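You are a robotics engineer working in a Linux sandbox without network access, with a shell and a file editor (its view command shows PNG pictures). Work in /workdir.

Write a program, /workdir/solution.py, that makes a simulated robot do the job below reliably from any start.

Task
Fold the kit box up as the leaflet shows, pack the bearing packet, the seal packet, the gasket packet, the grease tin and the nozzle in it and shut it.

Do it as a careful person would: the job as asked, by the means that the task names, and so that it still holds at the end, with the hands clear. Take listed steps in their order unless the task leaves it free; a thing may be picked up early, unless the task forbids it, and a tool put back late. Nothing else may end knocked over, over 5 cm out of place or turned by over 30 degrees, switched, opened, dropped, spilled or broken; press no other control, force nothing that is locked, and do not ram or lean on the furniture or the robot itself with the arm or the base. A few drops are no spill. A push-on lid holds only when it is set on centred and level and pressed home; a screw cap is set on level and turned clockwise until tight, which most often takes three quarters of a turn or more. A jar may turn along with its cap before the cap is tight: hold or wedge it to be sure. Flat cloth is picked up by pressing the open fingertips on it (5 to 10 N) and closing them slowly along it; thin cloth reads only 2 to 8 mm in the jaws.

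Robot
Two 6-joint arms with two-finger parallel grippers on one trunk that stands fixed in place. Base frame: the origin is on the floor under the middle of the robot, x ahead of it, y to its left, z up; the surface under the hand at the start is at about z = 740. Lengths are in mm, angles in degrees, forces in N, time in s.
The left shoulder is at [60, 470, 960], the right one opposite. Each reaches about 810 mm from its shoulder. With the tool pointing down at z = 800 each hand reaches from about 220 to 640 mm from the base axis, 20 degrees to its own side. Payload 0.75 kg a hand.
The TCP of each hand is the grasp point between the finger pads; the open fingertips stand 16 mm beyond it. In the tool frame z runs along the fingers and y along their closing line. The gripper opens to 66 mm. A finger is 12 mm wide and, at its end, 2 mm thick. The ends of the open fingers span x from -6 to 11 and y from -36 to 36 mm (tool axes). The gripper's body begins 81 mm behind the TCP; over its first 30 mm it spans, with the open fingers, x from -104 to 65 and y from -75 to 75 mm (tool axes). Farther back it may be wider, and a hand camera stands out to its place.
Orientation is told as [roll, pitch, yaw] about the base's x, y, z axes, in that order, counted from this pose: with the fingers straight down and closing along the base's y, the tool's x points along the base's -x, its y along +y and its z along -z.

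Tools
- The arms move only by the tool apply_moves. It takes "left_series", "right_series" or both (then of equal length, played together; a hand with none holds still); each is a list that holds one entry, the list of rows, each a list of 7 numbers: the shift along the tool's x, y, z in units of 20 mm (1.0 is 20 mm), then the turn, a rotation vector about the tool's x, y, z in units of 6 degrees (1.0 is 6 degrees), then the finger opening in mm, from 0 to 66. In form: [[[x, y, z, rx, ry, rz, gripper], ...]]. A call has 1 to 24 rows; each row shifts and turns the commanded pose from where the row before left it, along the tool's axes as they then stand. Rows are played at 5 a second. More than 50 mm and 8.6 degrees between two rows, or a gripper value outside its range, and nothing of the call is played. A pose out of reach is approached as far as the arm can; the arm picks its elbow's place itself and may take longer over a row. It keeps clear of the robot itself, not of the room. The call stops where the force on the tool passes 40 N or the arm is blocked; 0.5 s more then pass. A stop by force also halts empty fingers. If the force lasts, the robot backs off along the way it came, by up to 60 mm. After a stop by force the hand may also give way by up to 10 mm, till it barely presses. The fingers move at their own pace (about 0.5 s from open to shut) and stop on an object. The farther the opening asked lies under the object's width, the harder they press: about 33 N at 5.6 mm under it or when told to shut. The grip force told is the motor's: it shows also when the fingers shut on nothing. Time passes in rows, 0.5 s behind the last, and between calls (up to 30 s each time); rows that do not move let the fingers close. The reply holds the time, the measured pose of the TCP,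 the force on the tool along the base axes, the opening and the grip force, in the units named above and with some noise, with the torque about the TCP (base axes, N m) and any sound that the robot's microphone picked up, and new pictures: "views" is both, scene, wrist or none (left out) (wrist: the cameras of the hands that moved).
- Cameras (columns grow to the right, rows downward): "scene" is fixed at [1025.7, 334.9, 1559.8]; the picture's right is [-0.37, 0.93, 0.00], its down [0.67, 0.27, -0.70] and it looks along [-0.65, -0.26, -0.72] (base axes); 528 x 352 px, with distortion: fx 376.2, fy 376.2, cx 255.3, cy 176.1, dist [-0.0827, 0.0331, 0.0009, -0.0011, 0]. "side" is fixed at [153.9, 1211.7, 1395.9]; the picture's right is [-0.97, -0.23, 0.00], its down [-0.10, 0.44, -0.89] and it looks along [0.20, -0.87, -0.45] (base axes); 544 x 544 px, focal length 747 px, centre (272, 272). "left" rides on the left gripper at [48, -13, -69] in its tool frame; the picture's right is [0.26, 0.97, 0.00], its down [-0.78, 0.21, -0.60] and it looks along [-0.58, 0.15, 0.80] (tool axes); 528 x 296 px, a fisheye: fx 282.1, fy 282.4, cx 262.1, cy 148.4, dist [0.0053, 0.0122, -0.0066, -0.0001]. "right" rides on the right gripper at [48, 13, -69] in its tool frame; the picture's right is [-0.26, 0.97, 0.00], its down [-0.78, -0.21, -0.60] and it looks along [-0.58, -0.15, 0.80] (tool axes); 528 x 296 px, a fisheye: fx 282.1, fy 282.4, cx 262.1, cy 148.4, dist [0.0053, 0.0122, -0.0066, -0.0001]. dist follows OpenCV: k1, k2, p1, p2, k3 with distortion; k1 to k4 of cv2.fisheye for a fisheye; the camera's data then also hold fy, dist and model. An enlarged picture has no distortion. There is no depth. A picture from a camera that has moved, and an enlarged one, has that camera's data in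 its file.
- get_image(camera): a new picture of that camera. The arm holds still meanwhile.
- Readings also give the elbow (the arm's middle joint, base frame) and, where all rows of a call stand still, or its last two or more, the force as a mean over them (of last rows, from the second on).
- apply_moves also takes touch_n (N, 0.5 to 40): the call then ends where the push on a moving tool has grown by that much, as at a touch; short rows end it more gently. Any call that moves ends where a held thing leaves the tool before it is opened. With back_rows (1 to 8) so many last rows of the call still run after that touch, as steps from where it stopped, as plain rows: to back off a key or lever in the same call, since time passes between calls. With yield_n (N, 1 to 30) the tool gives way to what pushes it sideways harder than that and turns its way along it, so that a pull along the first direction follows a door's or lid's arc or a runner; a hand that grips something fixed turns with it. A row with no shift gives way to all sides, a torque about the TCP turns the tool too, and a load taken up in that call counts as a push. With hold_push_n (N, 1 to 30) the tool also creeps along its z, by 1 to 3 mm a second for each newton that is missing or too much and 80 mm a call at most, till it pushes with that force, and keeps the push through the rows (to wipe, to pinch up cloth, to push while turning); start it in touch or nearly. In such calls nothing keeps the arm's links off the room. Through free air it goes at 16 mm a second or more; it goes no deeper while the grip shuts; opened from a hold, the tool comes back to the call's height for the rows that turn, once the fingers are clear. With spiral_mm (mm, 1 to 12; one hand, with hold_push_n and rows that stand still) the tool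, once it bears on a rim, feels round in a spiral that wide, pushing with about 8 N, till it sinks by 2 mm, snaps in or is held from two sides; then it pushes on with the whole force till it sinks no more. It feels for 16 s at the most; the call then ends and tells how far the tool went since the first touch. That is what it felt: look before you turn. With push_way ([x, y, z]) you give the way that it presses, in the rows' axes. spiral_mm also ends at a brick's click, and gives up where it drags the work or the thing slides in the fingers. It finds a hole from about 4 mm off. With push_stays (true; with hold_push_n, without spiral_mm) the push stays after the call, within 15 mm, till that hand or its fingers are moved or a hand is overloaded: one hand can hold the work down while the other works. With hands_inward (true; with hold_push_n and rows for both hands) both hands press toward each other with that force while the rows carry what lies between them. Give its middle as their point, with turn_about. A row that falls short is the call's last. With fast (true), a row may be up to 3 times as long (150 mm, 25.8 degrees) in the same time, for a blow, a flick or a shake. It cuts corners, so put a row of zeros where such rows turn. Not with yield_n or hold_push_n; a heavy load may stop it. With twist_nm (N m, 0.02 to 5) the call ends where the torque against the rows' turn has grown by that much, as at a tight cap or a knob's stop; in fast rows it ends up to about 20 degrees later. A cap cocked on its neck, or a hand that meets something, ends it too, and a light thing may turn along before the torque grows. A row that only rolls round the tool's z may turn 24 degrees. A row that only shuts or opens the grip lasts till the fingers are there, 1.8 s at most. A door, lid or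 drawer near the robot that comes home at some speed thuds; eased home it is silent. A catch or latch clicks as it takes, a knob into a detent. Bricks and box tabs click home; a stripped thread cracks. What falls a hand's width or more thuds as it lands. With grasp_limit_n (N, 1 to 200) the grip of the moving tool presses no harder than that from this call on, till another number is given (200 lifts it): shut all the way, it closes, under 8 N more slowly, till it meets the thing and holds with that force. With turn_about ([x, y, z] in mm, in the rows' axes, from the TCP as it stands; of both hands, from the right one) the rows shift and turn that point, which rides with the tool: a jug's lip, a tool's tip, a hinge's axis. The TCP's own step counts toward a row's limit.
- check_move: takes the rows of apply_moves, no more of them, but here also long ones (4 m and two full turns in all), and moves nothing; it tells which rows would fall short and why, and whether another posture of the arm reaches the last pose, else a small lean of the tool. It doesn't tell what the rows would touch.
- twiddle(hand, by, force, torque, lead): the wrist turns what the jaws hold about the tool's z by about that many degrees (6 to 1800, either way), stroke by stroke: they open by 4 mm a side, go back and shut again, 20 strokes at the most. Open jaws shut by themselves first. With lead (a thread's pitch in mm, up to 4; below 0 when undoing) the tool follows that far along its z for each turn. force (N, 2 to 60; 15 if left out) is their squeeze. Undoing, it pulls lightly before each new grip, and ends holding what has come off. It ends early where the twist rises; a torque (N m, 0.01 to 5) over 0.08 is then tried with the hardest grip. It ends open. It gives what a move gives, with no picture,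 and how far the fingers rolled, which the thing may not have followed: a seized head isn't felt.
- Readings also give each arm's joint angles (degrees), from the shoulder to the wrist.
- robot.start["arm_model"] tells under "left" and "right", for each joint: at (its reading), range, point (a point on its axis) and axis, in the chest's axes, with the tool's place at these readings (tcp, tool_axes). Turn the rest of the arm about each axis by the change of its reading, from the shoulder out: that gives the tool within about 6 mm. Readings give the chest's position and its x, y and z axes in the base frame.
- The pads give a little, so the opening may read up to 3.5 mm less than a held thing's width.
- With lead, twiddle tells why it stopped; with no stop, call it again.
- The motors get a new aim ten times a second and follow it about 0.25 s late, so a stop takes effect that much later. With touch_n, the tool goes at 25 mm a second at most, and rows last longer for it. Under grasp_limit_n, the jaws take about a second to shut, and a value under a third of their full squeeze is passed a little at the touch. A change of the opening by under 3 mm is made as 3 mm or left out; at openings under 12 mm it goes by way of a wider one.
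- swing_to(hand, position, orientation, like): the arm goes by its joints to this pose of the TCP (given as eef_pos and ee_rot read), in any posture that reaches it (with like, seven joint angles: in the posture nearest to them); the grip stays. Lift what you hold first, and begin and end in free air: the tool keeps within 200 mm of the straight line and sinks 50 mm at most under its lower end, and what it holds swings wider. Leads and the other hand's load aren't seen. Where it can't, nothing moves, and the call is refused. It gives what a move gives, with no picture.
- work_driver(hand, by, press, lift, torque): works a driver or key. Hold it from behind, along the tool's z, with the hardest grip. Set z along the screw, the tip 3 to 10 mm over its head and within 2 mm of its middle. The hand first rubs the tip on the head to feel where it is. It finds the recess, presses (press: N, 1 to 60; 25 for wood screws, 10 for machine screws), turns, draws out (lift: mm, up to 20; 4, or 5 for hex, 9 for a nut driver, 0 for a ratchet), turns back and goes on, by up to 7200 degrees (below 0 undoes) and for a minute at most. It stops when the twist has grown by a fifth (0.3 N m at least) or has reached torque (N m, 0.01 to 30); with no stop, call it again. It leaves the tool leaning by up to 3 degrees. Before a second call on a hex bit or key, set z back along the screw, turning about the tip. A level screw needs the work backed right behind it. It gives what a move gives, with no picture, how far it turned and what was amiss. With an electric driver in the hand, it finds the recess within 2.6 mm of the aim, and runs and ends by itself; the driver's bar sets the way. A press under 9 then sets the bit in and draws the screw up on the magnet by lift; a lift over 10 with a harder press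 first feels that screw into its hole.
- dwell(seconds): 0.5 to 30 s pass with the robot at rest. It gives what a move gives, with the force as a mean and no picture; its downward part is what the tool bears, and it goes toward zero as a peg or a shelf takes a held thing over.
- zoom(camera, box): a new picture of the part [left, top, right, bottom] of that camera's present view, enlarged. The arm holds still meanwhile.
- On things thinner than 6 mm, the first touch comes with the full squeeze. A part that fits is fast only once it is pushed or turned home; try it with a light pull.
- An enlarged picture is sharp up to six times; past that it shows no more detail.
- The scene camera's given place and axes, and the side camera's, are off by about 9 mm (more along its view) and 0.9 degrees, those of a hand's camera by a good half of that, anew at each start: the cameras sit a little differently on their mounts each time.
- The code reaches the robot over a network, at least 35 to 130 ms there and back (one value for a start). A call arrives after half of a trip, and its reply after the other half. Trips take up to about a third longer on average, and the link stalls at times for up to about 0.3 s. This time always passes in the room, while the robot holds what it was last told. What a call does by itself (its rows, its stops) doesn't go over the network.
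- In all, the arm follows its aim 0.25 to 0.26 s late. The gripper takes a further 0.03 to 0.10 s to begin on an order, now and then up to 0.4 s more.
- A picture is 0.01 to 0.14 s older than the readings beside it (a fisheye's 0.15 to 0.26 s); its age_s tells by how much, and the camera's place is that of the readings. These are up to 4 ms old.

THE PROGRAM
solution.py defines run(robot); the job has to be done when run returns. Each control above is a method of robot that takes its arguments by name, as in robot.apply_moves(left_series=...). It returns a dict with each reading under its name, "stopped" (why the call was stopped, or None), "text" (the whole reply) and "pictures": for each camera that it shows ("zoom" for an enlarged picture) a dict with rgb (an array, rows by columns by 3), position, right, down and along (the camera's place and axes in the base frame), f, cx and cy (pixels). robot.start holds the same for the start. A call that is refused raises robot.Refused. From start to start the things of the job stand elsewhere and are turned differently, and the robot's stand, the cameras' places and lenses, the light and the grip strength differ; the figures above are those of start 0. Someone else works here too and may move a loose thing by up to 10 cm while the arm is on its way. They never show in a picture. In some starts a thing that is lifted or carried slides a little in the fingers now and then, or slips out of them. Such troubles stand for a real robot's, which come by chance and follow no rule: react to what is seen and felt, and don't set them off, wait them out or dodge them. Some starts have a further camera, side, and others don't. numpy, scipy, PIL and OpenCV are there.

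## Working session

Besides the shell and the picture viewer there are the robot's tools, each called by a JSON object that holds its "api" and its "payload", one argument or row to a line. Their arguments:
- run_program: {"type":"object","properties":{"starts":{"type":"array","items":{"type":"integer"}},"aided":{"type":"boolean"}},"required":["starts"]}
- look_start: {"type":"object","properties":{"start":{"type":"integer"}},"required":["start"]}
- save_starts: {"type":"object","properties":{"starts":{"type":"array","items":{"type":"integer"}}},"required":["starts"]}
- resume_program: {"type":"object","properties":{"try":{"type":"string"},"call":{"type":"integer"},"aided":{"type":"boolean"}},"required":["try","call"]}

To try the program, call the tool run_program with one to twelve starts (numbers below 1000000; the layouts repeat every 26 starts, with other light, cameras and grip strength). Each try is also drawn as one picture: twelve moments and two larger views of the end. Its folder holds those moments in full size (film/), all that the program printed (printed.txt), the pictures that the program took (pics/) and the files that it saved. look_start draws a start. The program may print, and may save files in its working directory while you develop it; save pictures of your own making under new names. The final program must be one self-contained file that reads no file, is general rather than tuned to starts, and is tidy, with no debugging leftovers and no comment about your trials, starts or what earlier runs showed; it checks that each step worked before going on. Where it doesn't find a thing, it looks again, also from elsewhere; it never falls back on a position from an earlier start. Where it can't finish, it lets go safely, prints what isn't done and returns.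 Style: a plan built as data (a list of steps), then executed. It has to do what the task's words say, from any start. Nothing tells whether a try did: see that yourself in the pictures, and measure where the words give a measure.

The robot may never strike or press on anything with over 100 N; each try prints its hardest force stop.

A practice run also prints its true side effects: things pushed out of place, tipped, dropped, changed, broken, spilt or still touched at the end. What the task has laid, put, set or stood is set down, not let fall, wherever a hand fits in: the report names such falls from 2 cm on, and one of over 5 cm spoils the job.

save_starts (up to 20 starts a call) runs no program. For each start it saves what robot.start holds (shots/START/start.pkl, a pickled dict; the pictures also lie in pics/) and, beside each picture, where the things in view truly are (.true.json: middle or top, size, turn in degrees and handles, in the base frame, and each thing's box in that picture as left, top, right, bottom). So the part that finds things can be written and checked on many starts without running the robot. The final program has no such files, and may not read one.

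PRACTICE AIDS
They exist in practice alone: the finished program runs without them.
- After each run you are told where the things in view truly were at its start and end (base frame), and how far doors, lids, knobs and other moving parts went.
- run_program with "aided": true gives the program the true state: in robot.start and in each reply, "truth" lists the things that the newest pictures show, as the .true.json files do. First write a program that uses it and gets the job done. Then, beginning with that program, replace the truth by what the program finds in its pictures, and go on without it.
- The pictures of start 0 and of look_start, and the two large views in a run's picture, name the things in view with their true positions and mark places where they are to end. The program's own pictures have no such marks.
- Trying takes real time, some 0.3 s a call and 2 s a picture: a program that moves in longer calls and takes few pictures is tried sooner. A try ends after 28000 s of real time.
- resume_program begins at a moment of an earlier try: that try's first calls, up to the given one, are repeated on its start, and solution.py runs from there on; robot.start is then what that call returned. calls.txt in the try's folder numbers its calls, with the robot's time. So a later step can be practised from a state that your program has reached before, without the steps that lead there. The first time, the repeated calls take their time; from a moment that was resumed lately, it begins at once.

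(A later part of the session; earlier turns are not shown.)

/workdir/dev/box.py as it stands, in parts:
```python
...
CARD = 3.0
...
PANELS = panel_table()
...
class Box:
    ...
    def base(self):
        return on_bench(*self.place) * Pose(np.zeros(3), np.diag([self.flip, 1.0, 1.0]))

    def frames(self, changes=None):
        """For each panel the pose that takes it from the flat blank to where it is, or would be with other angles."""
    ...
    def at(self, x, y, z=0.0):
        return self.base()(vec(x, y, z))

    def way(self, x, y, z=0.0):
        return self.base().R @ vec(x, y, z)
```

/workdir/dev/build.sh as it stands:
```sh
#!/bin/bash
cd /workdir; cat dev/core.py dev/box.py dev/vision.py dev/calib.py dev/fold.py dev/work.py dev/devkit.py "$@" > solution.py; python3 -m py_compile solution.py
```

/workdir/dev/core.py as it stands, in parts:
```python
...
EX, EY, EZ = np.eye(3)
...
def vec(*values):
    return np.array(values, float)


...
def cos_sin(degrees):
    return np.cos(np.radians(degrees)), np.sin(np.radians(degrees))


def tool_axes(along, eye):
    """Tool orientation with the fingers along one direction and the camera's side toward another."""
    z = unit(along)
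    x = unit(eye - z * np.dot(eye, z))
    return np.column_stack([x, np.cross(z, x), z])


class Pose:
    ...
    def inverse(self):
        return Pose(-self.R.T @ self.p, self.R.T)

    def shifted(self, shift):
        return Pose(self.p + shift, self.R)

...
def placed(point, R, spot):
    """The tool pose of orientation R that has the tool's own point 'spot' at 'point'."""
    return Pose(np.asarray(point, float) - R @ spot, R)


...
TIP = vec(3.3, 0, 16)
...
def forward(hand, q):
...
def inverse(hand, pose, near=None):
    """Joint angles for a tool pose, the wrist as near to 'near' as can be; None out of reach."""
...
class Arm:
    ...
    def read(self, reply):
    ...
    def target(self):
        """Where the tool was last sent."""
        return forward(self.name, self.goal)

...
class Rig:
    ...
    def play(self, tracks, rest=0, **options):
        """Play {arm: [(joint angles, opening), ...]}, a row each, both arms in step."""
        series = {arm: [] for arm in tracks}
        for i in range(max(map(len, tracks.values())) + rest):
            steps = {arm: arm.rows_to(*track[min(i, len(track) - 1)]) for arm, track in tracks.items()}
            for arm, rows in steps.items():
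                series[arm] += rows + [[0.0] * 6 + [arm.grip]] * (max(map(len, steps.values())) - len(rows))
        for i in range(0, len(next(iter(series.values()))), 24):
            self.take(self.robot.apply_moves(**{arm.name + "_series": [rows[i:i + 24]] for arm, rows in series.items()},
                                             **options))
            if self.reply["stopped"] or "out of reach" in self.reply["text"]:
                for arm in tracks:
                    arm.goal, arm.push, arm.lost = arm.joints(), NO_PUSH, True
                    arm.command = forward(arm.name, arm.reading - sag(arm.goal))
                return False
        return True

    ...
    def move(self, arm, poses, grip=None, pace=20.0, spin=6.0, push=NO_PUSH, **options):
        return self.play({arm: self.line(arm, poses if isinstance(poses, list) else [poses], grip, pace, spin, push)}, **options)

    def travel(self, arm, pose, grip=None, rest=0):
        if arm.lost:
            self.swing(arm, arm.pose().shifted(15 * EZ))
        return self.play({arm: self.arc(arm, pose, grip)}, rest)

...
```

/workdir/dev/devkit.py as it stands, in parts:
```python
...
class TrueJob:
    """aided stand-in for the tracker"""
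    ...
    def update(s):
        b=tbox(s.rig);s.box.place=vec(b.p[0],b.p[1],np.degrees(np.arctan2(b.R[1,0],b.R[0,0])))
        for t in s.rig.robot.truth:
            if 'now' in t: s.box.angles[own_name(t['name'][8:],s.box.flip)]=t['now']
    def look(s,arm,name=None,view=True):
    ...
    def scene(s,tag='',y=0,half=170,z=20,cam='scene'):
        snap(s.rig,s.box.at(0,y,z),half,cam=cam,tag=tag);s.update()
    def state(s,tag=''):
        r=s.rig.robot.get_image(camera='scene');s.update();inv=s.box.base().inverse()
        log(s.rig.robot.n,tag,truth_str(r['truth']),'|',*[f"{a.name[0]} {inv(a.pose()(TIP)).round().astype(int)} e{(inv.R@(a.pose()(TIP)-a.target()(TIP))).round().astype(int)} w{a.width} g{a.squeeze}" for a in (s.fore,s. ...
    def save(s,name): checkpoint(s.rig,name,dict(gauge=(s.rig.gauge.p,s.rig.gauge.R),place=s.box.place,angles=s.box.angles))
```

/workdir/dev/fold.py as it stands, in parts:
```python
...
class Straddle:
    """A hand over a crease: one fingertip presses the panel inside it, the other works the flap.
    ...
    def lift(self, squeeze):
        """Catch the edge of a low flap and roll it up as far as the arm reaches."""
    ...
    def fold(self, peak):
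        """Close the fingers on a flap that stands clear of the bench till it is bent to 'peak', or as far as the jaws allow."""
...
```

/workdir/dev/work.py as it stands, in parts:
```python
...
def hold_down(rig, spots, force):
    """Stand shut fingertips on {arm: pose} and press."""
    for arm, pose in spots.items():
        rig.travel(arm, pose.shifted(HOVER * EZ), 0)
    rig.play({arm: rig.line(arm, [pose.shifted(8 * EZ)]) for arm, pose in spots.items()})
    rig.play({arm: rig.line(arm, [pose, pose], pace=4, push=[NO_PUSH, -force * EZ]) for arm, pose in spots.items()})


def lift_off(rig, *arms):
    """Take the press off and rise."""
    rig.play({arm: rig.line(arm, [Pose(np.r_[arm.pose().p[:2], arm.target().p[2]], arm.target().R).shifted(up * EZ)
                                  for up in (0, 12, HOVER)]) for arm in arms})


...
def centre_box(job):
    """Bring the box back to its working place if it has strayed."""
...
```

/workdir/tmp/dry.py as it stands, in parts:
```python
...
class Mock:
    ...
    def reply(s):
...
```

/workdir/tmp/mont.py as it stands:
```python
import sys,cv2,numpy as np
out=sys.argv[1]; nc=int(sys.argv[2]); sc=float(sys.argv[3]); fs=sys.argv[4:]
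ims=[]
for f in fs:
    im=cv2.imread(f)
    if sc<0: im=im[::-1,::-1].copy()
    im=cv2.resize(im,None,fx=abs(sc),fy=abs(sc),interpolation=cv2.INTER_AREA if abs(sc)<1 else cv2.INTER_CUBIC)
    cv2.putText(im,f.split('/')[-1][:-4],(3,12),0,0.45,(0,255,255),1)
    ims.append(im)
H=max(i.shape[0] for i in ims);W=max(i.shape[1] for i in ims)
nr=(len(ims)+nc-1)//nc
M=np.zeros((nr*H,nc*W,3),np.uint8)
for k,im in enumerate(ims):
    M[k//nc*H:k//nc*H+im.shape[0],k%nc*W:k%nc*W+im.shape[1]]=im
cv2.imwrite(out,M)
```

```bash
cd /workdir; tmp/lg; ls $(ls -d runs/*|tail -1)/pics | grep zoom
```

```text
   caught 59.8 49.9 6.8
   rolled (np.float64(46.0), np.float64(40.36979039137256)) 37.1 8.0 box[417, -9, 742] y-4 t0 FL=87 LBE=76 LW=67
526 pic lid r box[408, -7, 742] y-4 t0 FL=87 RBE=77 RW=86
   tried 47.7 48.8 2.8
   folded 37 150 14.1 21.8 0.1 box[393, -11, 742] y-4 t0 FL=87 LBE=76 LW=14 RW=86
539 pic lid r box[388, -9, 742] y-5 t0 FL=87 RBE=77 RW=86
CHECKPOINT wings call 540
547 pinched box[390, -11, 741] y-5 t0 FL=87 LBE=76 RW=89 | l [ 20 -12   5] e[ 2 -4  2] w0.0 g2.0 r [ -83 -222   19] e[3 1 0] w2.2 g17.7
549 bw30 box[390, -11, 743] y-6 t1 BW=21 FL=87 LBE=78 LID=11 RW=89 | l [ 20 -12   6] e[ 2 -4  3] w0.0 g2.3 r [ -80 -196   87] e[ 0 -1 -6] w2.2 g17.1
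551 bw60 box[389, -9, 741] y-7 t0 BW=48 FL=78 LBE=85 LID=15 RW=90 | l [ 20 -12   4] e[ 0 -2  1] w0.0 g2.4 r [ -81 -132  137] e[-2 -2 -1] w2.2 g15.7
   !! 552 right hand out of reach, approached as far as the arm can: row 6 (row 6: the arm would meet the other arm; short by 9.0 mm and 2.0 the left forearm leant on something, up to 28 N stopped in row 7 (left hand): the force on the tool passed its limit at 41 N (the readings are from after the stop) (forearm on th
553 bw88 box[401, -1, 741] y-8 t0 BW=63 FL=78 LBE=87 LID=14 RW=88 | l [ 21 -11   5] e[12  8  2] w0.0 g0.0 r [-82 -91 147] e[0 0 0] w2.2 g14.5
   !! 554 right hand out of reach, approached as far as the arm can: row 1 (row 1: the arm would meet the other arm; short by 14.0 mm and 1.
   !! 557 left hand out of reach, approached as far as the arm can: row 7 (row 7: the arm would meet the other arm; short by 20.0 mm and 0.0
Traceback (most recent call last):
  File "solution.py", line 952, in run
    try: experiment(rig)
         ~~~~~~~~~~^^^^^
  File "solution.py", line 1036, in experiment
    raise_back_wall(job);job.look(F,'back wall');job.look(A,'lid');job.scene(y=-80,z=60,half=220);job.save('bw')
                         ~~~~~~~~^^^^^^^^^^^^^^^
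  File "solution.py", line 1004, in look
    rig.travel(arm,pose,66,rest=1)
    ~~~~~~~~~~^^^^^^^^^^^^^^^^^^^^
  File "solution.py", line 308, in travel
    self.swing(arm, arm.pose().shifted(15 * EZ))
    ~~~~~~~~~~^^^^^^^^^^^^^^^^^^^^^^^^^^^^^^^^^^
  File "solution.py", line 252, in swing
    self.take(self.robot.swing_to(hand=arm.name, position=arm.command.p.tolist(), orientation=orientation.tolist(),
              ~~~~~~~~~~~~~~~~~~~^^^^^^^^^^^^^^^^^^^^^^^^^^^^^^^^^^^^^^^^^^^^^^^^^^^^^^^^^^^^^^^^^^^^^^^^^^^^^^^^^^
  File "solution.py", line 915, in f
    r=getattr(s.r,name)(**kw);s.n+=1;s.truth=r.get('truth',s.truth)
Refused: it found no way there; nothing moved
```

```bash
cd /workdir; grep -E '^(539|547|549|551|553)' runs/052_start0/log.txt | cut -c1-150; python3 tmp/mont.py tmp/m.png 2 1 $(ls runs/052_start0/film/*.png | tail -4)
```

```text
539 pic lid r box[388, -9, 742] y-5 t0 FL=87 FW=89 IW=93 LS=89 RBE=77 RS=89 RW=86 WT=86
547 pinched box[390, -11, 741] y-5 t0 FL=87 FW=89 IW=93 LBE=76 LS=89 RW=89 WT=86 | l [ 20 -12   5] e[ 2 -4  2] w0.0 g2.0 r [ -83 -222   19] e[3 1 0] w
549 bw30 box[390, -11, 743] y-6 t1 BW=21 FL=87 FW=90 IW=99 LBE=78 LID=11 LS=88 RW=89 WT=80 | l [ 20 -12   6] e[ 2 -4  3] w0.0 g2.3 r [ -80 -196   87] 
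551 bw60 box[389, -9, 741] y-7 t0 BW=48 FL=78 FW=90 IW=104 LBE=85 LID=15 LS=88 RW=90 WT=75 | l [ 20 -12   4] e[ 0 -2  1] w0.0 g2.4 r [ -81 -132  137] 
553 bw88 box[401, -1, 741] y-8 t0 BW=63 FL=78 FW=90 IW=104 LBE=87 LID=14 LS=88 RW=88 WT=75 | l [ 21 -11   5] e[12  8  2] w0.0 g0.0 r [-82 -91 147] e[0
```

View /workdir/tmp/m.png

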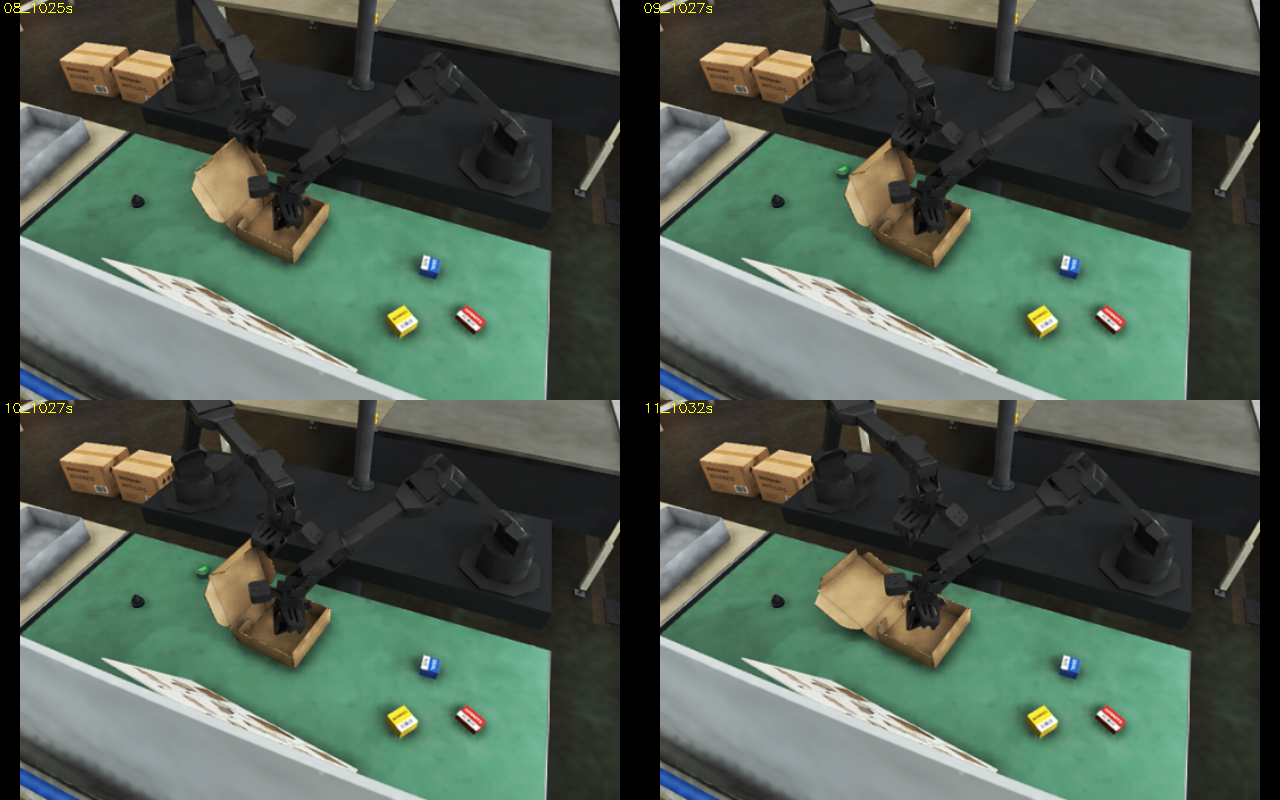

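```bash
cd /workdir
cat > tmp/lid.py <<'E'
def press_ear(job, arm, name):
    """Sweep an ear on round with one finger and press it toward its side, the other finger outside that."""
    rig, box = job.rig, job.box
    side, (x, y), (_, out), _ = PANELS[name]
    s = np.sign(x)
    axes = tool_axes(box.way(0, -0.2 * out, -1), box.way(0, out))

    def stage(angle):
        c, sine = cos_sin(angle)
        opening = max(34 * sine + 9, 12.5)
        face = 88 + 30 * cos_sin(box.angles[side])[0] + 5 * sine
        return placed(box.at(s * (face - opening / 2), y + out * (34 * c + 4), 29), axes, TIP), opening

    start = box.angles[name] - 22
    pose, opening = stage(start)
    rig.travel(arm, pose.shifted(50 * EZ), opening)
    rig.move(arm, pose, pace=12)
    poses, openings = zip(*[stage(angle) for angle in np.linspace(start, 174, 13)[1:]])
    rig.move(arm, list(poses), list(openings), rest=3, grasp_limit_n=14)
    job.state("pressed")
    poses, openings = zip(*[stage(angle) for angle in np.linspace(174, 84, 7)[1:]])
    rig.move(arm, list(poses) + [poses[-1].shifted(55 * EZ)], list(openings) + [openings[-1]])


def stand_pose(box, point, toward, tilt):
    """Shut fingertips on a point of the box, leaning toward its front (1) or back (-1), the camera on the robot's side."""
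    c, s = cos_sin(tilt)
    return placed(box.at(*point), tool_axes(box.way(0, toward * s, -c), box.way(-1, 0)), TIP)


def raise_back_wall(job):
    """Hold the tray down and lift the lid by its near wing till the back wall stands and the lid's crease has given."""
    rig, box, arm = job.rig, job.box, job.aft

    def pose(wall, lid):
        frame = box.frames({'back wall': wall, 'lid': lid})['near wing']
        c, s = cos_sin(40 - 0.5 * (wall + lid))
        return placed(frame(vec(-100, -225, CARD / 2)), tool_axes(box.way(0, s, -c), box.way(0, -1)), TIP)

    hold_down(rig, {job.fore: stand_pose(box, (45, 40, CARD), -1, 20)}, 24)
    grasp = pose(0, 0)
    rig.travel(arm, grasp.shifted(-55 * grasp.R[:, 2]), 36)
    rig.move(arm, grasp, pace=12)
    rig.move(arm, grasp, 0, rest=2, grasp_limit_n=14)
    job.state('pinched')
    for a, b, push in (((0, 0), (30, 6), (0, 0.5, 2)), ((30, 6), (60, 4), (0, 0.7, 0.5)), ((60, 4), (90, 4), (0, 1, 0)), ((90, 4), (90, 26), (0, 2.5, 0))):
        rig.move(arm, [pose(*w) for w in np.linspace(a, b, 7)[1:]], push=box.way(*push), rest=1)
        job.state(f'bw{b}')
    rig.move(arm, [pose(*w) for w in np.linspace((90, 26), (48, 8), 9)[1:]])
    rig.move(arm, arm.target(), 30, rest=1)
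    rig.move(arm, arm.target().shifted(-45 * arm.target().R[:, 2]))
    lift_off(rig, job.fore)


def shut_lid(job):
    rig, box, fore, aft = job.rig, job.box, job.fore, job.aft

    def pose(wall, lid, off=0.0):
        frame = box.frames({'back wall': wall, 'lid': lid})['lid']
        c, s = cos_sin(np.interp(wall + lid, (50, 100, 160), (78, 65, 35)))
        return placed(frame(vec(-25, -244, -off)), tool_axes(box.way(0.3 * s, s, -c), box.way(-1, 0)), TIP)

    rest = box.angles['back wall'], box.angles['lid']
    guard = stand_pose(box, (20, 77, 51), -1, 52)
    hold_down(rig, {fore: guard}, 12)
    rig.travel(aft, pose(*rest, 40).shifted(box.way(0, -70, 120)), 0)
    rig.move(aft, [pose(*rest, 40).shifted(box.way(0, -50, 20)), pose(*rest, 10)])
    for a, b in ((rest, (88, 10)), ((88, 10), (88, 45)), ((88, 45), (88, 58))):
        rig.move(aft, [pose(*w) for w in np.linspace(a, b, 9)[1:]], rest=1)
        job.state(f'lid{b}')
    job.scene(y=0, z=60, half=170)
    job.save('half')
    rig.move(fore, [guard, guard.shifted(box.way(0, 22, 22))])
    rig.move(aft, [pose(88, lid) for lid in (62, 66, 70, 72.5)], rest=1)
    job.state('low')
    rig.move(fore, guard.shifted(box.way(0, -13, 22)), pace=5, rest=1)
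    job.state('tucked')
    rig.move(aft, [pose(88, lid) for lid in (75, 78, 81)], rest=1)
    job.state('entered')
    rig.move(fore, guard.shifted(box.way(0, 40, 40)))
    job.state('clear')
    for p in (3, 12):
        rig.move(aft, pose(90, 90), pace=4, push=-p * EZ, rest=2)
        job.state(f'home{p}')
    lift_off(rig, aft)
    job.state('free')
    job.scene(y=0, z=40, half=170)
E
cat > tmp/e.py <<'E'
def experiment(rig):
    job=TrueJob(rig,'050_start0/ck_near_wing.pkl');F,A=job.fore,job.aft;box=job.box;job.home=vec(410,0,0)
    n='far wing'
    Straddle(rig,A,box,n,box.way(0,-1)).lift(12);job.look(A,'lid');box.angles[n]=29
    Straddle(rig,A,box,n,box.way(0,-1)).fold(150);job.look(A,'lid');centre_box(job);box.angles[n]=70
    Straddle(rig,A,box,n,box.way(0,-1)).fold(152);job.look(A,'lid');box.angles[n]=84;centre_box(job);job.save('wings')
    hold_down(rig,{F:stand_pose(box,(0,78,50),-1,30)},14)
    for n in('far back ear','near back ear'): press_ear(job,A,n);job.state(n)
    lift_off(rig,F);job.look(A,'lid');job.save('ears')
    raise_back_wall(job);job.state('up');job.scene(y=-80,z=60,half=220);job.save('bw')
    box.angles['back wall']=max(box.angles['back wall'],40)
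    shut_lid(job)
E
dev/build.sh tmp/lid.py tmp/e.py; python3 tmp/dry.py 050_start0 510 2>&1 | tail -20
```

```text
MOCK: wrist right [ 29.  46.  76.   2.  60. -60.] [ 498. -222.  764.]
MOCK: wrist right [ 10.  11. 127. -54. -30.  59.] [ 513. -305.  927.]
MOCK: wrist right [ -6.  20. 139. -85. -75. 109.] [ 384. -312.  904.]
MOCK: wrist right [ 22.  23. 134. -59. -62. 106.] [ 384. -178.  887.]
MOCK: wrist right [ 45.  23. 109. -84. -22. 146.] [384. -33. 895.]
Traceback (most recent call last):
  File "/workdir/solution.py", line 952, in run
    try: experiment(rig)
  File "/workdir/solution.py", line 1113, in experiment
    shut_lid(job)
  File "/workdir/solution.py", line 1083, in shut_lid
    rig.move(aft, [pose(*w) for w in np.linspace(a, b, 9)[1:]], rest=1)
  File "/workdir/solution.py", line 304, in move
    return self.play({arm: self.line(arm, poses if isinstance(poses, list) else [poses], grip, pace, spin, push)}, **options)
  File "/workdir/solution.py", line 285, in line
    raise Failed(f"the {arm.name} hand can't reach {pose.p.round()}")
S.Failed: the right hand can't reach [385. -11. 879.]
```

```bash
cd /workdir; python3 - <<'E'
s=open('tmp/lid.py').read()
a=s.index("    def pose(wall, lid, off=0.0):");b=s.index("    rest = box.angles['back wall']")
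s=s[:a]+'''    def pose(wall, lid, off=0.0):
        edge = box.frames({'back wall': wall, 'lid': lid})['lid'](vec(-25, -282.6, -2 - off))
        c, s = cos_sin(max(wall + lid, 90))
        return stand_pose(box, box.base().inverse()(edge) + 28 * vec(0, c, -s), 1, 25)

'''+s[b:]
s=s.replace("""    rig.travel(aft, pose(*rest, 40).shifted(box.way(0, -70, 120)), 0)
    rig.move(aft, [pose(*rest, 40).shifted(box.way(0, -50, 20)), pose(*rest, 10)])""","""    rig.travel(aft, pose(*rest).shifted(box.way(0, -35, 70)), 0)
    rig.move(aft, [pose(*rest).shifted(box.way(0, -35, -5))])""")
s=s.replace("rig.move(aft, pose(90, 90), pace=4","rig.move(aft, pose(90, 90, -2), pace=4")
open('tmp/lid.py','w').write(s)
E
dev/build.sh tmp/lid.py tmp/e.py; python3 tmp/dry.py 050_start0 510 2>&1 | tail -20
```

```text
MOCK: wrist right [ 29.  46.  76.   2.  60. -60.] [ 498. -222.  764.]
DRY OK
```

{"api": "resume_program", "payload": {
  "try": "050_start0",
  "call": 510,
  "aided": true
}}

```text
start 0: the program ran to its end; ended at 1160 s after 118 calls; force stops 0; side effects: none; picture: runs/053_start0/film.png
truly, at the start (base frame, mm): kit box middle [395.0, 81.0, 741.0], turned -178.0 degrees; bearing packet middle [542.0, 337.0, 754.0], turned 144.0 degrees; kit box inside top [395.0, 80.0, 743.0], turned -178.0 degrees; seal packet middle [380.0, 363.0, 753.0], turned 2.0 degrees; gasket packet middle [480.0, 474.0, 749.0], turned 61.0 degrees; grease tin middle [295.0, -305.0, 751.0], turned -36.0 degrees; nozzle middle [463.0, -413.0, 755.0], turned -95.0 degrees; kit box back wall middle [398.0, -24.0, 741.0], turned to -0.0 degrees (shut 90.0, open 0.0); kit box right back ear middle [288.0, -26.0, 741.0], turned to 0.0 degrees (shut 90.0, open 0.0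); kit box lid middle [401.0, -124.0, 741.0], turned to 0.0 degrees (shut 90.0, open 0.0); kit box right lid wing middle [301.0, -130.0, 741.0], turned to 0.0 degrees (shut 90.0, open 0.0); kit box inner wall middle [391.0, 240.0, 741.0], turned to 0.0 degrees (shut 90.0, open 0.0); kit box right side middle [285.0, 78.0, 741.0], turned to 0.0 degrees (shut 90.0, open 0.0); kit box wall top middle [392.0, 213.0, 741.0], turned to -0.0 degrees (shut 90.0, open 0.0); kit box left back ear middle [508.0, -20.0, 741.0], turned to 0.0 degrees (shut 90.0, open 0.0); kit box front wall middle [392.0, 187.0, 741.0], turned to -0.0 degrees (shut 90.0, open 0.0)
truly, at the end (base frame, mm): kit box middle [441.0, 74.0, 741.0], turned 174.0 degrees; bearing packet middle [542.0, 337.0, 754.0], turned 144.0 degrees; kit box inside top [441.0, 72.0, 743.0], turned 174.0 degrees; seal packet middle [380.0, 363.0, 753.0], turned 2.0 degrees; gasket packet middle [480.0, 474.0, 749.0], turned 61.0 degrees; grease tin middle [295.0, -305.0, 751.0], turned -36.0 degrees; nozzle middle [463.0, -413.0, 755.0], turned -95.0 degrees; kit box wall top middle [449.0, 152.0, 789.0], turned to 85.9 degrees (shut 90.0, open 0.0); kit box inner wall middle [449.0, 148.0, 766.0], turned to 93.2 degrees (shut 90.0, open 0.0); kit box left side middle [527.0, 64.0, 765.0], turned to 90.4 degrees (shut 90.0, open 0.0); kit box front wall middle [450.0, 155.0, 765.0], turned to 89.4 degrees (shut 90.0, open 0.0); kit box right side middle [355.0, 83.0, 765.0], turned to 91.2 degrees (shut 90.0, open 0.0); kit box right front ear middle [393.0, 158.0, 764.0], turned to 89.6 degrees (shut 90.0, open 0.0); kit box left back ear middle [492.0, -12.0, 765.0], turned to 87.6 degrees (shut 90.0, open 0.0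); kit box right back ear middle [373.0, 1.0, 764.0], turned to 87.0 degrees (shut 90.0, open 0.0); kit box back wall middle [430.0, -27.0, 754.0], turned to 32.6 degrees (shut 90.0, open 0.0)
truly, parts that move: kit box back wall turns from 90 (shut) to 0 (open) degrees: -0 at the start, -0.1 to 32.6 on the way, 32.6 at the end; kit box right back ear turns from 90 (shut) to 0 (open) degrees: 0 at the start, 0 to 163.9 on the way, 87 at the end; kit box lid turns from 90 (shut) to 0 (open) degrees: 0 at the start, -6.1 to 0.1 on the way, -0.1 at the end; kit box right lid wing turns from 90 (shut) to 0 (open) degrees: 0 at the start, 0 to 91.6 on the way, 85.6 at the end; kit box inner wall turns from 90 (shut) to 0 (open) degrees: 0 at the start, 0 to 93.2 on the way, 93.2 at the end; kit box right side turns from 90 (shut) to 0 (open) degrees: 0 at the start, 0 to 91.3 on the way, 91.2 at the end; kit box wall top turns from 90 (shut) to 0 (open) degrees: -0 at the start, -0 to 86.1 on the way, 85.9 at the end; kit box left back ear turns from 90 (shut) to 0 (open) degrees: 0 at the start, 0 to 167.9 on the way, 87.6 at the end
```

```bash
cd /workdir; sed -E 's/ (FW|IW|LFE|RFE|LS|RS)=[0-9-]+//g' $(ls -d /workdir/runs/*|tail -1)/log.txt; ls $(ls -d runs/*|tail -1)/pics | grep zoom.png
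```

```text
   caught 61.4 55.0 9.9
   !! 520 stopped in row 16 (right hand): the held thing left the tool; the commanded pose is now the measured one
   rolled (np.float64(46.0), np.float64(40.36979039137256)) 39.0 0.0 box[419, -9, 742] y-4 t0 FL=87 LBE=76 LW=77 WT=86
527 pic lid r box[417, -8, 742] y-4 t0 FL=87 RBE=77 RW=86 WT=86
   tried 49.6 51.1 0.8
   folded 30 150 12.2 17.7 2.2 box[417, -9, 742] y-5 t0 FL=87 LBE=76 LW=147 RW=85 WT=86
540 pic lid r box[413, -8, 742] y-6 t0 FL=87 LW=81 RBE=77 RW=85 WT=86
549 pic None l box[421, -4, 742] y-3 t0 FL=87 RBE=77 WT=86
   tried 47.4 49.6 0.0
   folded 48 152 21.1 27.1 0.1 box[420, -8, 742] y-4 t0 FL=87 LBE=76 LW=154 RW=85 WT=86
562 pic lid r box[418, -8, 742] y-5 t0 FL=87 RBE=77 RW=85 WT=86
571 pic None l box[421, -4, 742] y-2 t0 FL=87 RBE=77 WT=86
CHECKPOINT wings call 572
579 pressed box[422, -7, 742] y-2 t0 LBE=168 RBE=77 WT=86 | l [ 1 81 50] e[3 0 0] w1.0 g2.4 r [ 84 -48  29] e[ 2 -2  0] w12.2 g0.1
581 far back ear box[422, -7, 742] y-2 t0 LBE=88 LW=88 WT=86 | l [ 1 81 50] e[3 0 0] w1.0 g2.4 r [ 71 -87  82] e[ 0 -1 -2] w43.2 g0.0
585 pressed box[422, -7, 742] y-2 t0 LBE=88 RBE=164 WT=86 | l [ 2 81 50] e[3 0 0] w1.0 g2.9 r [-80 -52  29] e[ 2 -3  0] w12.5 g0.6
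587 near back ear box[422, -7, 742] y-2 t0 RBE=87 RW=85 WT=86 | l [ 2 80 50] e[ 3 -1  0] w1.0 g2.7 r [-69 -86  84] e[2 0 0] w43.2 g0.1
590 pic lid r box[425, -10, 742] y-3 t0 FL=87 RW=85 WT=86
CHECKPOINT ears call 591
598 pinched box[426, -7, 741] y-3 t0 FL=87 LBE=88 RW=89 WT=86 | l [44 31  3] e[ 0 -6  0] w0.0 g0.0 r [ -82 -229   19] e[ 2 -1  0] w2.2 g12.9
600 bw(30, 6) box[426, -7, 741] y-3 t0 FL=88 LBE=88 LID=-2 RW=90 WT=86 | l [44 31  3] e[ 0 -6  0] w0.0 g0.1 r [ -82 -197   93] e[ 1 -8 -2] w2.2 g11.8
602 bw(60, 4) box[426, -6, 741] y-3 t0 FL=92 LBE=88 LID=-2 RW=91 WT=86 | l [44 30  3] e[ 0 -6  0] w0.0 g0.1 r [ -81 -139  134] e[ 2 -6 -3] w2.6 g12.9
604 bw(90, 4) box[426, -6, 741] y-4 t0 FL=97 LBE=89 LID=-6 RW=92 WT=86 | l [44 31  3] e[ 0 -6  0] w0.0 g0.0 r [-79 -61 143] e[ 2 -3  0] w2.6 g12.1
   !! 605 stopped in row 6 (right hand): the held thing left the tool; the commanded pose is now the measured one
606 bw(90, 26) box[426, -6, 741] y-4 t0 BW=26 LBE=88 RBE=87 WT=86 | l [43 31  4] e[-1 -6  1] w0.0 g0.0 r [-86 -22 132] e[0 0 0] w0.0 g0.1
611 up box[426, -6, 741] y-4 t0 FL=88 LBE=88 LID=-1 RW=86 WT=86 | l [ 59  18 130] e[ 16 -13  52] w0.0 g0.1 r [ -81 -163  169] e[ 1 -2 -2] w30.1 g0.1
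612 snap  box[426, -6, 741] y-4 t0 FL=88 LBE=88 LID=-1 RW=86 WT=86
CHECKPOINT bw call 613
621 lid(88, 10) box[441, 74, 741] y-6 t0 BW=33 FL=88 LBE=88 RW=86 WT=86 | l [ 32 -12  77] e[22 -8 26] w0.0 g0.0 r [ -29 -152  172] e[ 0 -1 -1] w0.0 g17.0
623 lid(88, 45) box[441, 74, 741] y-6 t0 BW=33 LBE=88 RBE=87 WT=86 | l [ 32 -11  76] e[21 -8 25] w0.0 g0.0 r [-24   0 144] e[1 0 1] w0.0 g16.8
625 lid(88, 58) box[441, 74, 741] y-6 t0 BW=33 LBE=88 RBE=87 WT=86 | l [ 32 -11  76] e[21 -8 25] w0.0 g0.1 r [-24  19 123] e[1 0 1] w0.0 g16.5
626 snap  box[441, 74, 741] y-6 t0 BW=33 LBE=88 RBE=87 WT=86
CHECKPOINT half call 627
Traceback (most recent call last):
  File "solution.py", line 952, in run
    try: experiment(rig)
         ~~~~~~~~~~^^^^^
  File "solution.py", line 1113, in experiment
    shut_lid(job)
    ~~~~~~~~^^^^^
  File "solution.py", line 1088, in shut_lid
    rig.move(aft, [pose(88, lid) for lid in (62, 66, 70, 72.5)], rest=1)
    ~~~~~~~~^^^^^^^^^^^^^^^^^^^^^^^^^^^^^^^^^^^^^^^^^^^^^^^^^^^^^^^^^^^^
  File "solution.py", line 304, in move
    return self.play({arm: self.line(arm, poses if isinstance(poses, list) else [poses], grip, pace, spin, push)}, **options)
                           ~~~~~~~~~^^^^^^^^^^^^^^^^^^^^^^^^^^^^^^^^^^^^^^^^^^^^^^^^^^^^^^^^^^^^^^^^^^^^^^^^^^^^
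  File "solution.py", line 285, in line
    raise Failed(f"the {arm.name} hand can't reach {pose.p.round()}")
<run_path>.Failed: the right hand can't reach [415. 104. 854.]

682_zoom.png
696_zoom.png
```

```bash
cd /workdir; grep -n -E '^(59[5-9]|60[0-9]|61[0-9]) ' runs/053_start0/calls.txt | cut -c1-90 | head -30; ls runs/053_start0/pics | grep scene.png | tr '\n' ' '
```

```text
595:595 1113.9 s apply_moves
596:596 1115.5 s apply_moves
597:597 1118.1 s apply_moves
598:598 1118.2 s get_image
599:599 1120.2 s apply_moves
600:600 1120.3 s get_image
601:601 1122.3 s apply_moves
602:602 1122.4 s get_image
603:603 1124.4 s apply_moves
604:604 1124.6 s get_image
605:605 1126.6 s apply_moves
606:606 1126.7 s get_image
607:607 1128.9 s apply_moves
608:608 1130.1 s apply_moves
609:609 1131.3 s apply_moves
610:610 1134.5 s apply_moves
611:611 1134.6 s get_image
612:612 1134.7 s zoom
613:613 1135.8 s dwell
614:614 1138.0 s apply_moves
615:615 1139.5 s apply_moves
616:616 1141.3 s apply_moves
617:617 1142.1 s swing_to
618:618 1145.3 s apply_moves
619:619 1146.8 s apply_moves
649_scene.png 651_scene.png 655_scene.png 657_scene.png 668_scene.png 670_scene.png 672_scene.png 674_scene.png 676_scene.png 681_scene.png 691_scene.png 693_scene.png 695_scene.png 
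```

```bash
cd /workdir; cat > tmp/crop.py <<'E'
# crop.py out ncols scale x0 y0 x1 y1 files...
import sys,cv2,numpy as np
o,n,s=sys.argv[1],int(sys.argv[2]),float(sys.argv[3]);x0,y0,x1,y1=map(int,sys.argv[4:8])
ims=[cv2.resize(cv2.imread(f)[y0:y1,x0:x1],None,fx=s,fy=s,interpolation=cv2.INTER_CUBIC) for f in sys.argv[8:]]
for im,f in zip(ims,sys.argv[8:]): cv2.putText(im,f.split('/')[-1][:7],(3,14),0,.5,(0,255,255),1)
while len(ims)%n: ims.append(ims[0]*0)
cv2.imwrite(o,np.vstack([np.hstack(ims[i:i+n]) for i in range(0,len(ims),n)]))
E
cd runs/053_start0/pics; python3 ../../../tmp/crop.py ../../../tmp/m.png 3 2.2 140 70 330 260 {668,670,672,674,676,681}_scene.png
```

```text
(no output)
```

View /workdir/tmp/m.png

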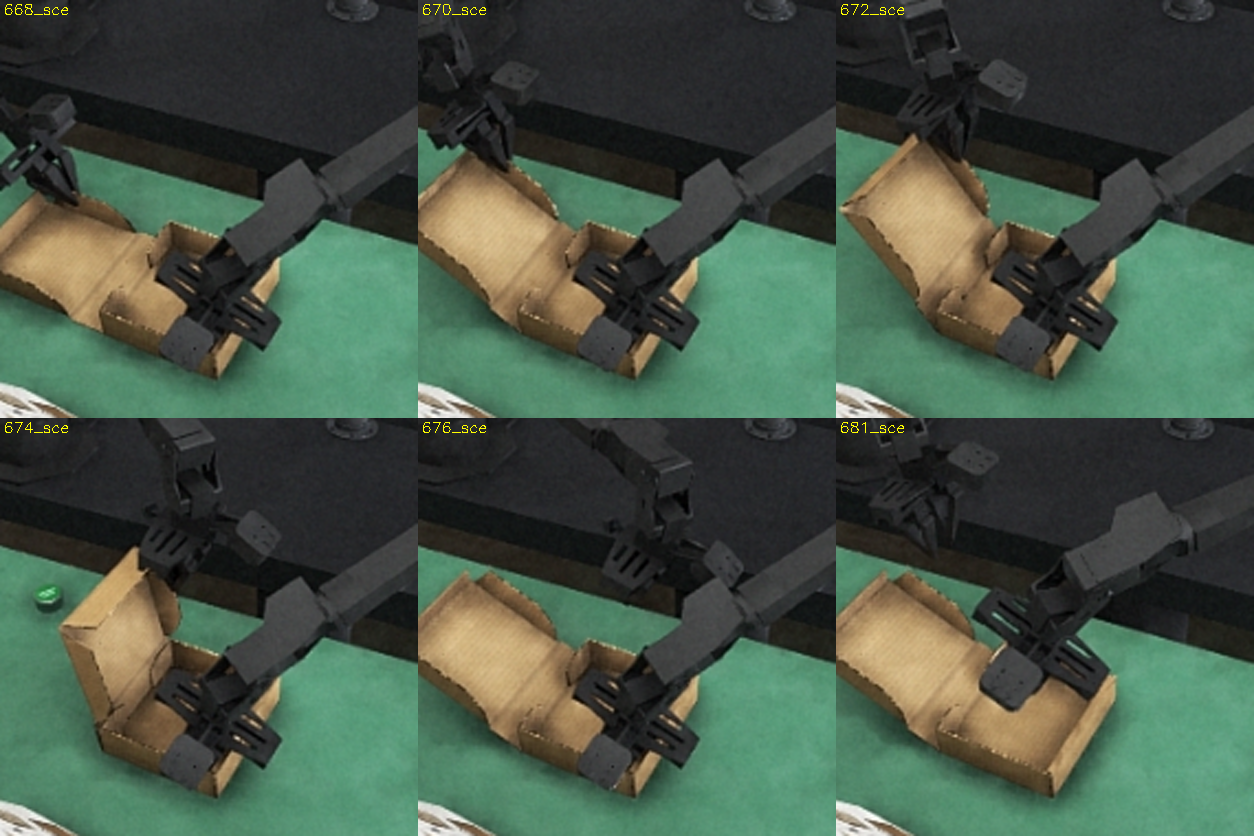

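```bash
cd /workdir
python3 - <<'E'
s=open('dev/core.py').read()
s=s.replace("""                for arm in tracks:
                    arm.goal, arm.push""","""                for arm in self.arms if self.reply["stopped"] else tracks:
                    arm.goal, arm.push""")
open('dev/core.py','w').write(s)
s=open('tmp/lid.py').read()
a=s.index("    for a, b, push in (((0, 0)");b=s.index("def shut_lid")
s=s[:a]+'''    rig.move(arm, [pose(wall, 3) for wall in np.linspace(0, 66, 14)[1:]], push=[np.interp(i, (0, 1, 6), (1, 2.5, 0.7)) * EZ for i in range(13)], rest=1)
    job.state('lifted')
    rig.move(arm, [pose(wall, 0) for wall in np.linspace(66, 33, 7)[1:]])
    rig.move(arm, arm.target(), 30, rest=1)
    rig.move(arm, arm.target().shifted(-55 * arm.target().R[:, 2]))
    job.state('released')
    box.angles.update({'back wall': 32, 'lid': 0})
    reach_behind(job)
    rig.move(arm, [behind_lid(box, *w) for w in np.linspace((32, 0), (90, 0), 11)[1:]], rest=1)
    job.state('up')
    rig.move(arm, [behind_lid(box, *w) for w in np.linspace((90, 0), (90, 28), 5)[1:]], push=box.way(0, 2), rest=1)
    job.state('broken')
    rig.move(arm, [behind_lid(box, *w) for w in np.r_[np.linspace((90, 28), (90, 8), 4)[1:], np.linspace((90, 8), (44, 6), 9)[1:]]])
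    rig.move(arm, [arm.target().shifted(box.way(0, -25)), arm.target().shifted(box.way(0, -30, 60))])
    lift_off(rig, job.fore)


def behind_lid(box, wall, lid, off=0.0):
    """Steep shut fingers behind the lid's end, or on its top once it leans forward."""
    edge = box.frames({'back wall': wall, 'lid': lid})['lid'](vec(-25, -282.6, -2 - off))
    c, s = cos_sin(max(wall + lid, 90))
    return stand_pose(box, box.base().inverse()(edge) + 28 * vec(0, c, -s), 1, 25)


def reach_behind(job):
    rig, box = job.rig, job.box
    pose = behind_lid(box, box.angles['back wall'], box.angles['lid'])
    rig.travel(job.aft, pose.shifted(box.way(0, -30, 90)), 0)
    rig.move(job.aft, [pose.shifted(box.way(0, -30, -5)), pose])


'''+s[b:]
a=s.index("    def pose(wall, lid, off=0.0):");b=s.index("    rest = box.angles['back wall']")
s=s[:a]+"    pose = lambda *a: behind_lid(box, *a)\n"+s[b:]
s=s.replace("""    rig.travel(aft, pose(*rest).shifted(box.way(0, -35, 70)), 0)
    rig.move(aft, [pose(*rest).shifted(box.way(0, -35, -5))])""","    reach_behind(job)")
open('tmp/lid.py','w').write(s)
E
cat > tmp/e.py <<'E'
def experiment(rig):
    job=TrueJob(rig,'053_start0/ck_ears.pkl');F,A=job.fore,job.aft;box=job.box;job.home=vec(410,0,0)
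    raise_back_wall(job);job.state('up');job.look(F,'back wall');job.save('bw')
    box.angles['back wall']=max(box.angles['back wall'],40)
    shut_lid(job)
E
dev/build.sh tmp/lid.py tmp/e.py; python3 tmp/dry.py 053_start0 591 2>&1 | tail -20
```

```text
DRY OK
```

{"api": "resume_program", "payload": {
  "try": "053_start0",
  "call": 591,
  "aided": true
}}

```text
start 0: the program ran to its end; ended at 1179 s after 49 calls; force stops 1, the hardest at 40 N; side effects: kit box roll is still touched; kit box lid is still touched; picture: runs/054_start0/film.png
truly, at the start (base frame, mm): kit box middle [395.0, 81.0, 741.0], turned -178.0 degrees; bearing packet middle [542.0, 337.0, 754.0], turned 144.0 degrees; kit box inside top [395.0, 80.0, 743.0], turned -178.0 degrees; seal packet middle [380.0, 363.0, 753.0], turned 2.0 degrees; gasket packet middle [480.0, 474.0, 749.0], turned 61.0 degrees; grease tin middle [295.0, -305.0, 751.0], turned -36.0 degrees; nozzle middle [463.0, -413.0, 755.0], turned -95.0 degrees; kit box back wall middle [398.0, -24.0, 741.0], turned to -0.0 degrees (shut 90.0, open 0.0); kit box right back ear middle [288.0, -26.0, 741.0], turned to 0.0 degrees (shut 90.0, open 0.0); kit box lid middle [401.0, -124.0, 741.0], turned to 0.0 degrees (shut 90.0, open 0.0); kit box right lid wing middle [301.0, -130.0, 741.0], turned to 0.0 degrees (shut 90.0, open 0.0); kit box inner wall middle [391.0, 240.0, 741.0], turned to 0.0 degrees (shut 90.0, open 0.0); kit box right side middle [285.0, 78.0, 741.0], turned to 0.0 degrees (shut 90.0, open 0.0); kit box wall top middle [392.0, 213.0, 741.0], turned to -0.0 degrees (shut 90.0, open 0.0); kit box left back ear middle [508.0, -20.0, 741.0], turned to 0.0 degrees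 (shut 90.0, open 0.0); kit box front wall middle [392.0, 187.0, 741.0], turned to -0.0 degrees (shut 90.0, open 0.0)
truly, at the end (base frame, mm): kit box middle [433.0, 68.0, 757.0], turned 172.0 degrees; bearing packet middle [542.0, 337.0, 754.0], turned 144.0 degrees; kit box inside top [433.0, 66.0, 759.0], turned 172.0 degrees; seal packet middle [380.0, 363.0, 753.0], turned 2.0 degrees; gasket packet middle [480.0, 474.0, 749.0], turned 61.0 degrees; grease tin middle [295.0, -305.0, 751.0], turned -36.0 degrees; nozzle middle [463.0, -413.0, 755.0], turned -95.0 degrees; kit box wall top middle [445.0, 136.0, 816.0], turned to 88.6 degrees (shut 90.0, open 0.0); kit box lid middle [429.0, 23.0, 854.0], turned to 41.8 degrees (shut 90.0, open 0.0); kit box front wall middle [445.0, 143.0, 794.0], turned to 90.6 degrees (shut 90.0, open 0.0); kit box inner wall middle [444.0, 136.0, 793.0], turned to 90.5 degrees (shut 90.0, open 0.0); kit box lid flap middle [439.0, 81.0, 908.0], turned to 87.7 degrees (shut 90.0, open 0.0); kit box left lid wing middle [513.0, 27.0, 844.0], turned to 87.7 degrees (shut 90.0, open 0.0); kit box right lid wing middle [346.0, 52.0, 850.0], turned to 76.5 degrees (shut 90.0, open 0.0); kit box left side middle [518.0, 51.0, 778.0], turned to 90.4 degrees (shut 90.0, open 0.0); kit box back wall middle [421.0, -15.0, 768.0], turned to 91.1 degrees (shut 90.0, open 0.0)
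truly, parts that move: kit box back wall turns from 90 (shut) to 0 (open) degrees: -0 at the start, -0.1 to 91.3 on the way, 91.1 at the end; kit box right back ear turns from 90 (shut) to 0 (open) degrees: 0 at the start, 0 to 163.9 on the way, 87.3 at the end; kit box lid turns from 90 (shut) to 0 (open) degrees: 0 at the start, -4.9 to 41.8 on the way, 41.8 at the end; kit box right lid wing turns from 90 (shut) to 0 (open) degrees: 0 at the start, 0 to 91.1 on the way, 76.5 at the end; kit box inner wall turns from 90 (shut) to 0 (open) degrees: 0 at the start, 0 to 93.2 on the way, 90.5 at the end; kit box right side turns from 90 (shut) to 0 (open) degrees: 0 at the start, 0 to 91.3 on the way, 89.6 at the end; kit box wall top turns from 90 (shut) to 0 (open) degrees: -0 at the start, -0 to 94 on the way, 88.6 at the end; kit box left back ear turns from 90 (shut) to 0 (open) degrees: 0 at the start, 0 to 167.9 on the way, 88 at the end
```

```bash
cd /workdir; sed -E 's/ (FW|IW|LFE|RFE|LS|RS)=[0-9-]+//g' $(ls -d /workdir/runs/*|tail -1)/log.txt; cd $(ls -d runs/*|tail -1)/pics; python3 ../../../tmp/crop.py ../../../tmp/m.png 4 1.7 150 70 330 260 $(ls *scene.png | tail -12)
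```

```text
598 pinched box[426, -6, 741] y-3 t0 FL=87 LBE=88 RW=89 WT=86 | l [44 31  3] e[ 0 -5  0] w0.0 g0.1 r [ -81 -230   19] e[ 3 -1 -1] w2.2 g12.7
600 lifted box[426, -6, 741] y-3 t0 BW=62 FL=93 LBE=88 LID=-5 RW=91 WT=86 | l [44 31  2] e[ 0 -4 -1] w0.0 g0.0 r [ -81 -129  138] e[  2 -10  -3] w2.2 g12.9
604 released box[426, -6, 741] y-3 t0 FL=88 LBE=88 RW=86 WT=86 | l [44 31  2] e[ 0 -5 -1] w0.0 g0.0 r [ -80 -214  145] e[2 0 0] w30.4 g0.1
608 up box[426, -5, 741] y-3 t0 FL=88 LBE=89 LID=21 LW=88 RW=86 WT=86 | l [44 31  3] e[ 0 -4  0] w0.0 g0.1 r [-23 -88 173] e[ 2 -2 -2] w0.0 g13.2
610 broken box[426, -5, 741] y-3 t0 FL=88 LBE=90 LID=28 LW=88 RW=86 WT=86 | l [44 31  3] e[ 0 -4  0] w0.0 g0.1 r [-27 -22 161] e[-2  3  0] w0.0 g13.1
614 up box[428, -7, 741] y-3 t0 FL=88 LBE=88 LID=10 RW=86 WT=86 | l [42 33 68] e[  0   0 -10] w0.0 g0.1 r [ -26 -247  183] e[ 1 -2  1] w0.0 g13.6
616 pic back wall l box[428, -7, 741] y-3 t0 FL=88 LID=10 LW=88 RBE=87 RW=86 WT=86
617 snap back wall box[428, -7, 741] y-3 t0 FL=88 LID=10 LW=88 RBE=87 RW=86 WT=86
CHECKPOINT bw call 618
625 lid(88, 10) box[428, -7, 741] y-3 t0 FL=88 LID=17 LW=88 RW=86 WT=94 | l [28 74 49] e[ 8 -3 -2] w0.0 g7.4 r [-23 -72 172] e[ 2 -3 -2] w0.0 g12.9
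627 lid(88, 45) box[428, -7, 741] y-3 t0 FL=88 LID=40 LW=88 RW=86 WT=94 | l [28 74 49] e[ 8 -3 -2] w0.0 g7.7 r [-21  -3 143] e[ 4 -3 -1] w0.0 g13.2
629 lid(88, 58) box[432, -6, 751] y-3 t7 FL=88 LID=42 LW=88 RW=81 WT=94 | l [28 80 49] e[12  5 -2] w0.0 g7.3 r [-21  18 148] e[ 8  0 26] w0.0 g13.0
630 snap  box[433, -6, 751] y-3 t7 FL=88 LID=42 LW=88 RW=80 WT=94
CHECKPOINT half call 631
634 low box[435, 44, 742] y-2 t0 BW=91 FL=88 LID=42 LW=88 RW=78 WT=89 | l [28 74 50] e[ 12  27 -23] w0.0 g9.1 r [-16 -10 128] e[ 9  6 34] w0.0 g13.3
636 tucked box[449, 32, 741] y-7 t0 BW=91 FL=88 LID=42 LW=88 RW=77 WT=89 | l [27 74 50] e[ 27  50 -23] w0.0 g9.2 r [-15  -9 127] e[23 -2 33] w0.0 g12.6
   !! 637 stopped in row 3 (right hand): the force on the tool passed its limit at 40 N (the readings are from after the stop); the commande
638 entered box[461, 41, 741] y-6 t0 BW=91 FL=88 LID=41 LW=88 RW=77 WT=89 | l [27 75 50] e[0 0 0] w0.0 g7.9 r [-16 -13 127] e[0 0 0] w0.0 g13.5
640 clear box[433, 68, 757] y-8 t9 BW=91 FL=88 LID=42 LW=88 RW=76 WT=89 | l [31 65 76] e[ 14  22 -15] w0.0 g8.2 r [ 11 -36 133] e[-5  0  6] w0.0 g12.6
Traceback (most recent call last):
  File "solution.py", line 952, in run
    try: experiment(rig)
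         ~~~~~~~~~~^^^^^
  File "solution.py", line 1123, in experiment
    shut_lid(job)
    ~~~~~~~~^^^^^
  File "solution.py", line 1114, in shut_lid
    rig.move(aft, pose(90, 90, -2), pace=4, push=-p * EZ, rest=2)
    ~~~~~~~~^^^^^^^^^^^^^^^^^^^^^^^^^^^^^^^^^^^^^^^^^^^^^^^^^^^^^
  File "solution.py", line 304, in move
    return self.play({arm: self.line(arm, poses if isinstance(poses, list) else [poses], grip, pace, spin, push)}, **options)
                           ~~~~~~~~~^^^^^^^^^^^^^^^^^^^^^^^^^^^^^^^^^^^^^^^^^^^^^^^^^^^^^^^^^^^^^^^^^^^^^^^^^^^^
  File "solution.py", line 285, in line
    raise Failed(f"the {arm.name} hand can't reach {pose.p.round()}")
<run_path>.Failed: the right hand can't reach [409. 111. 805.]
```

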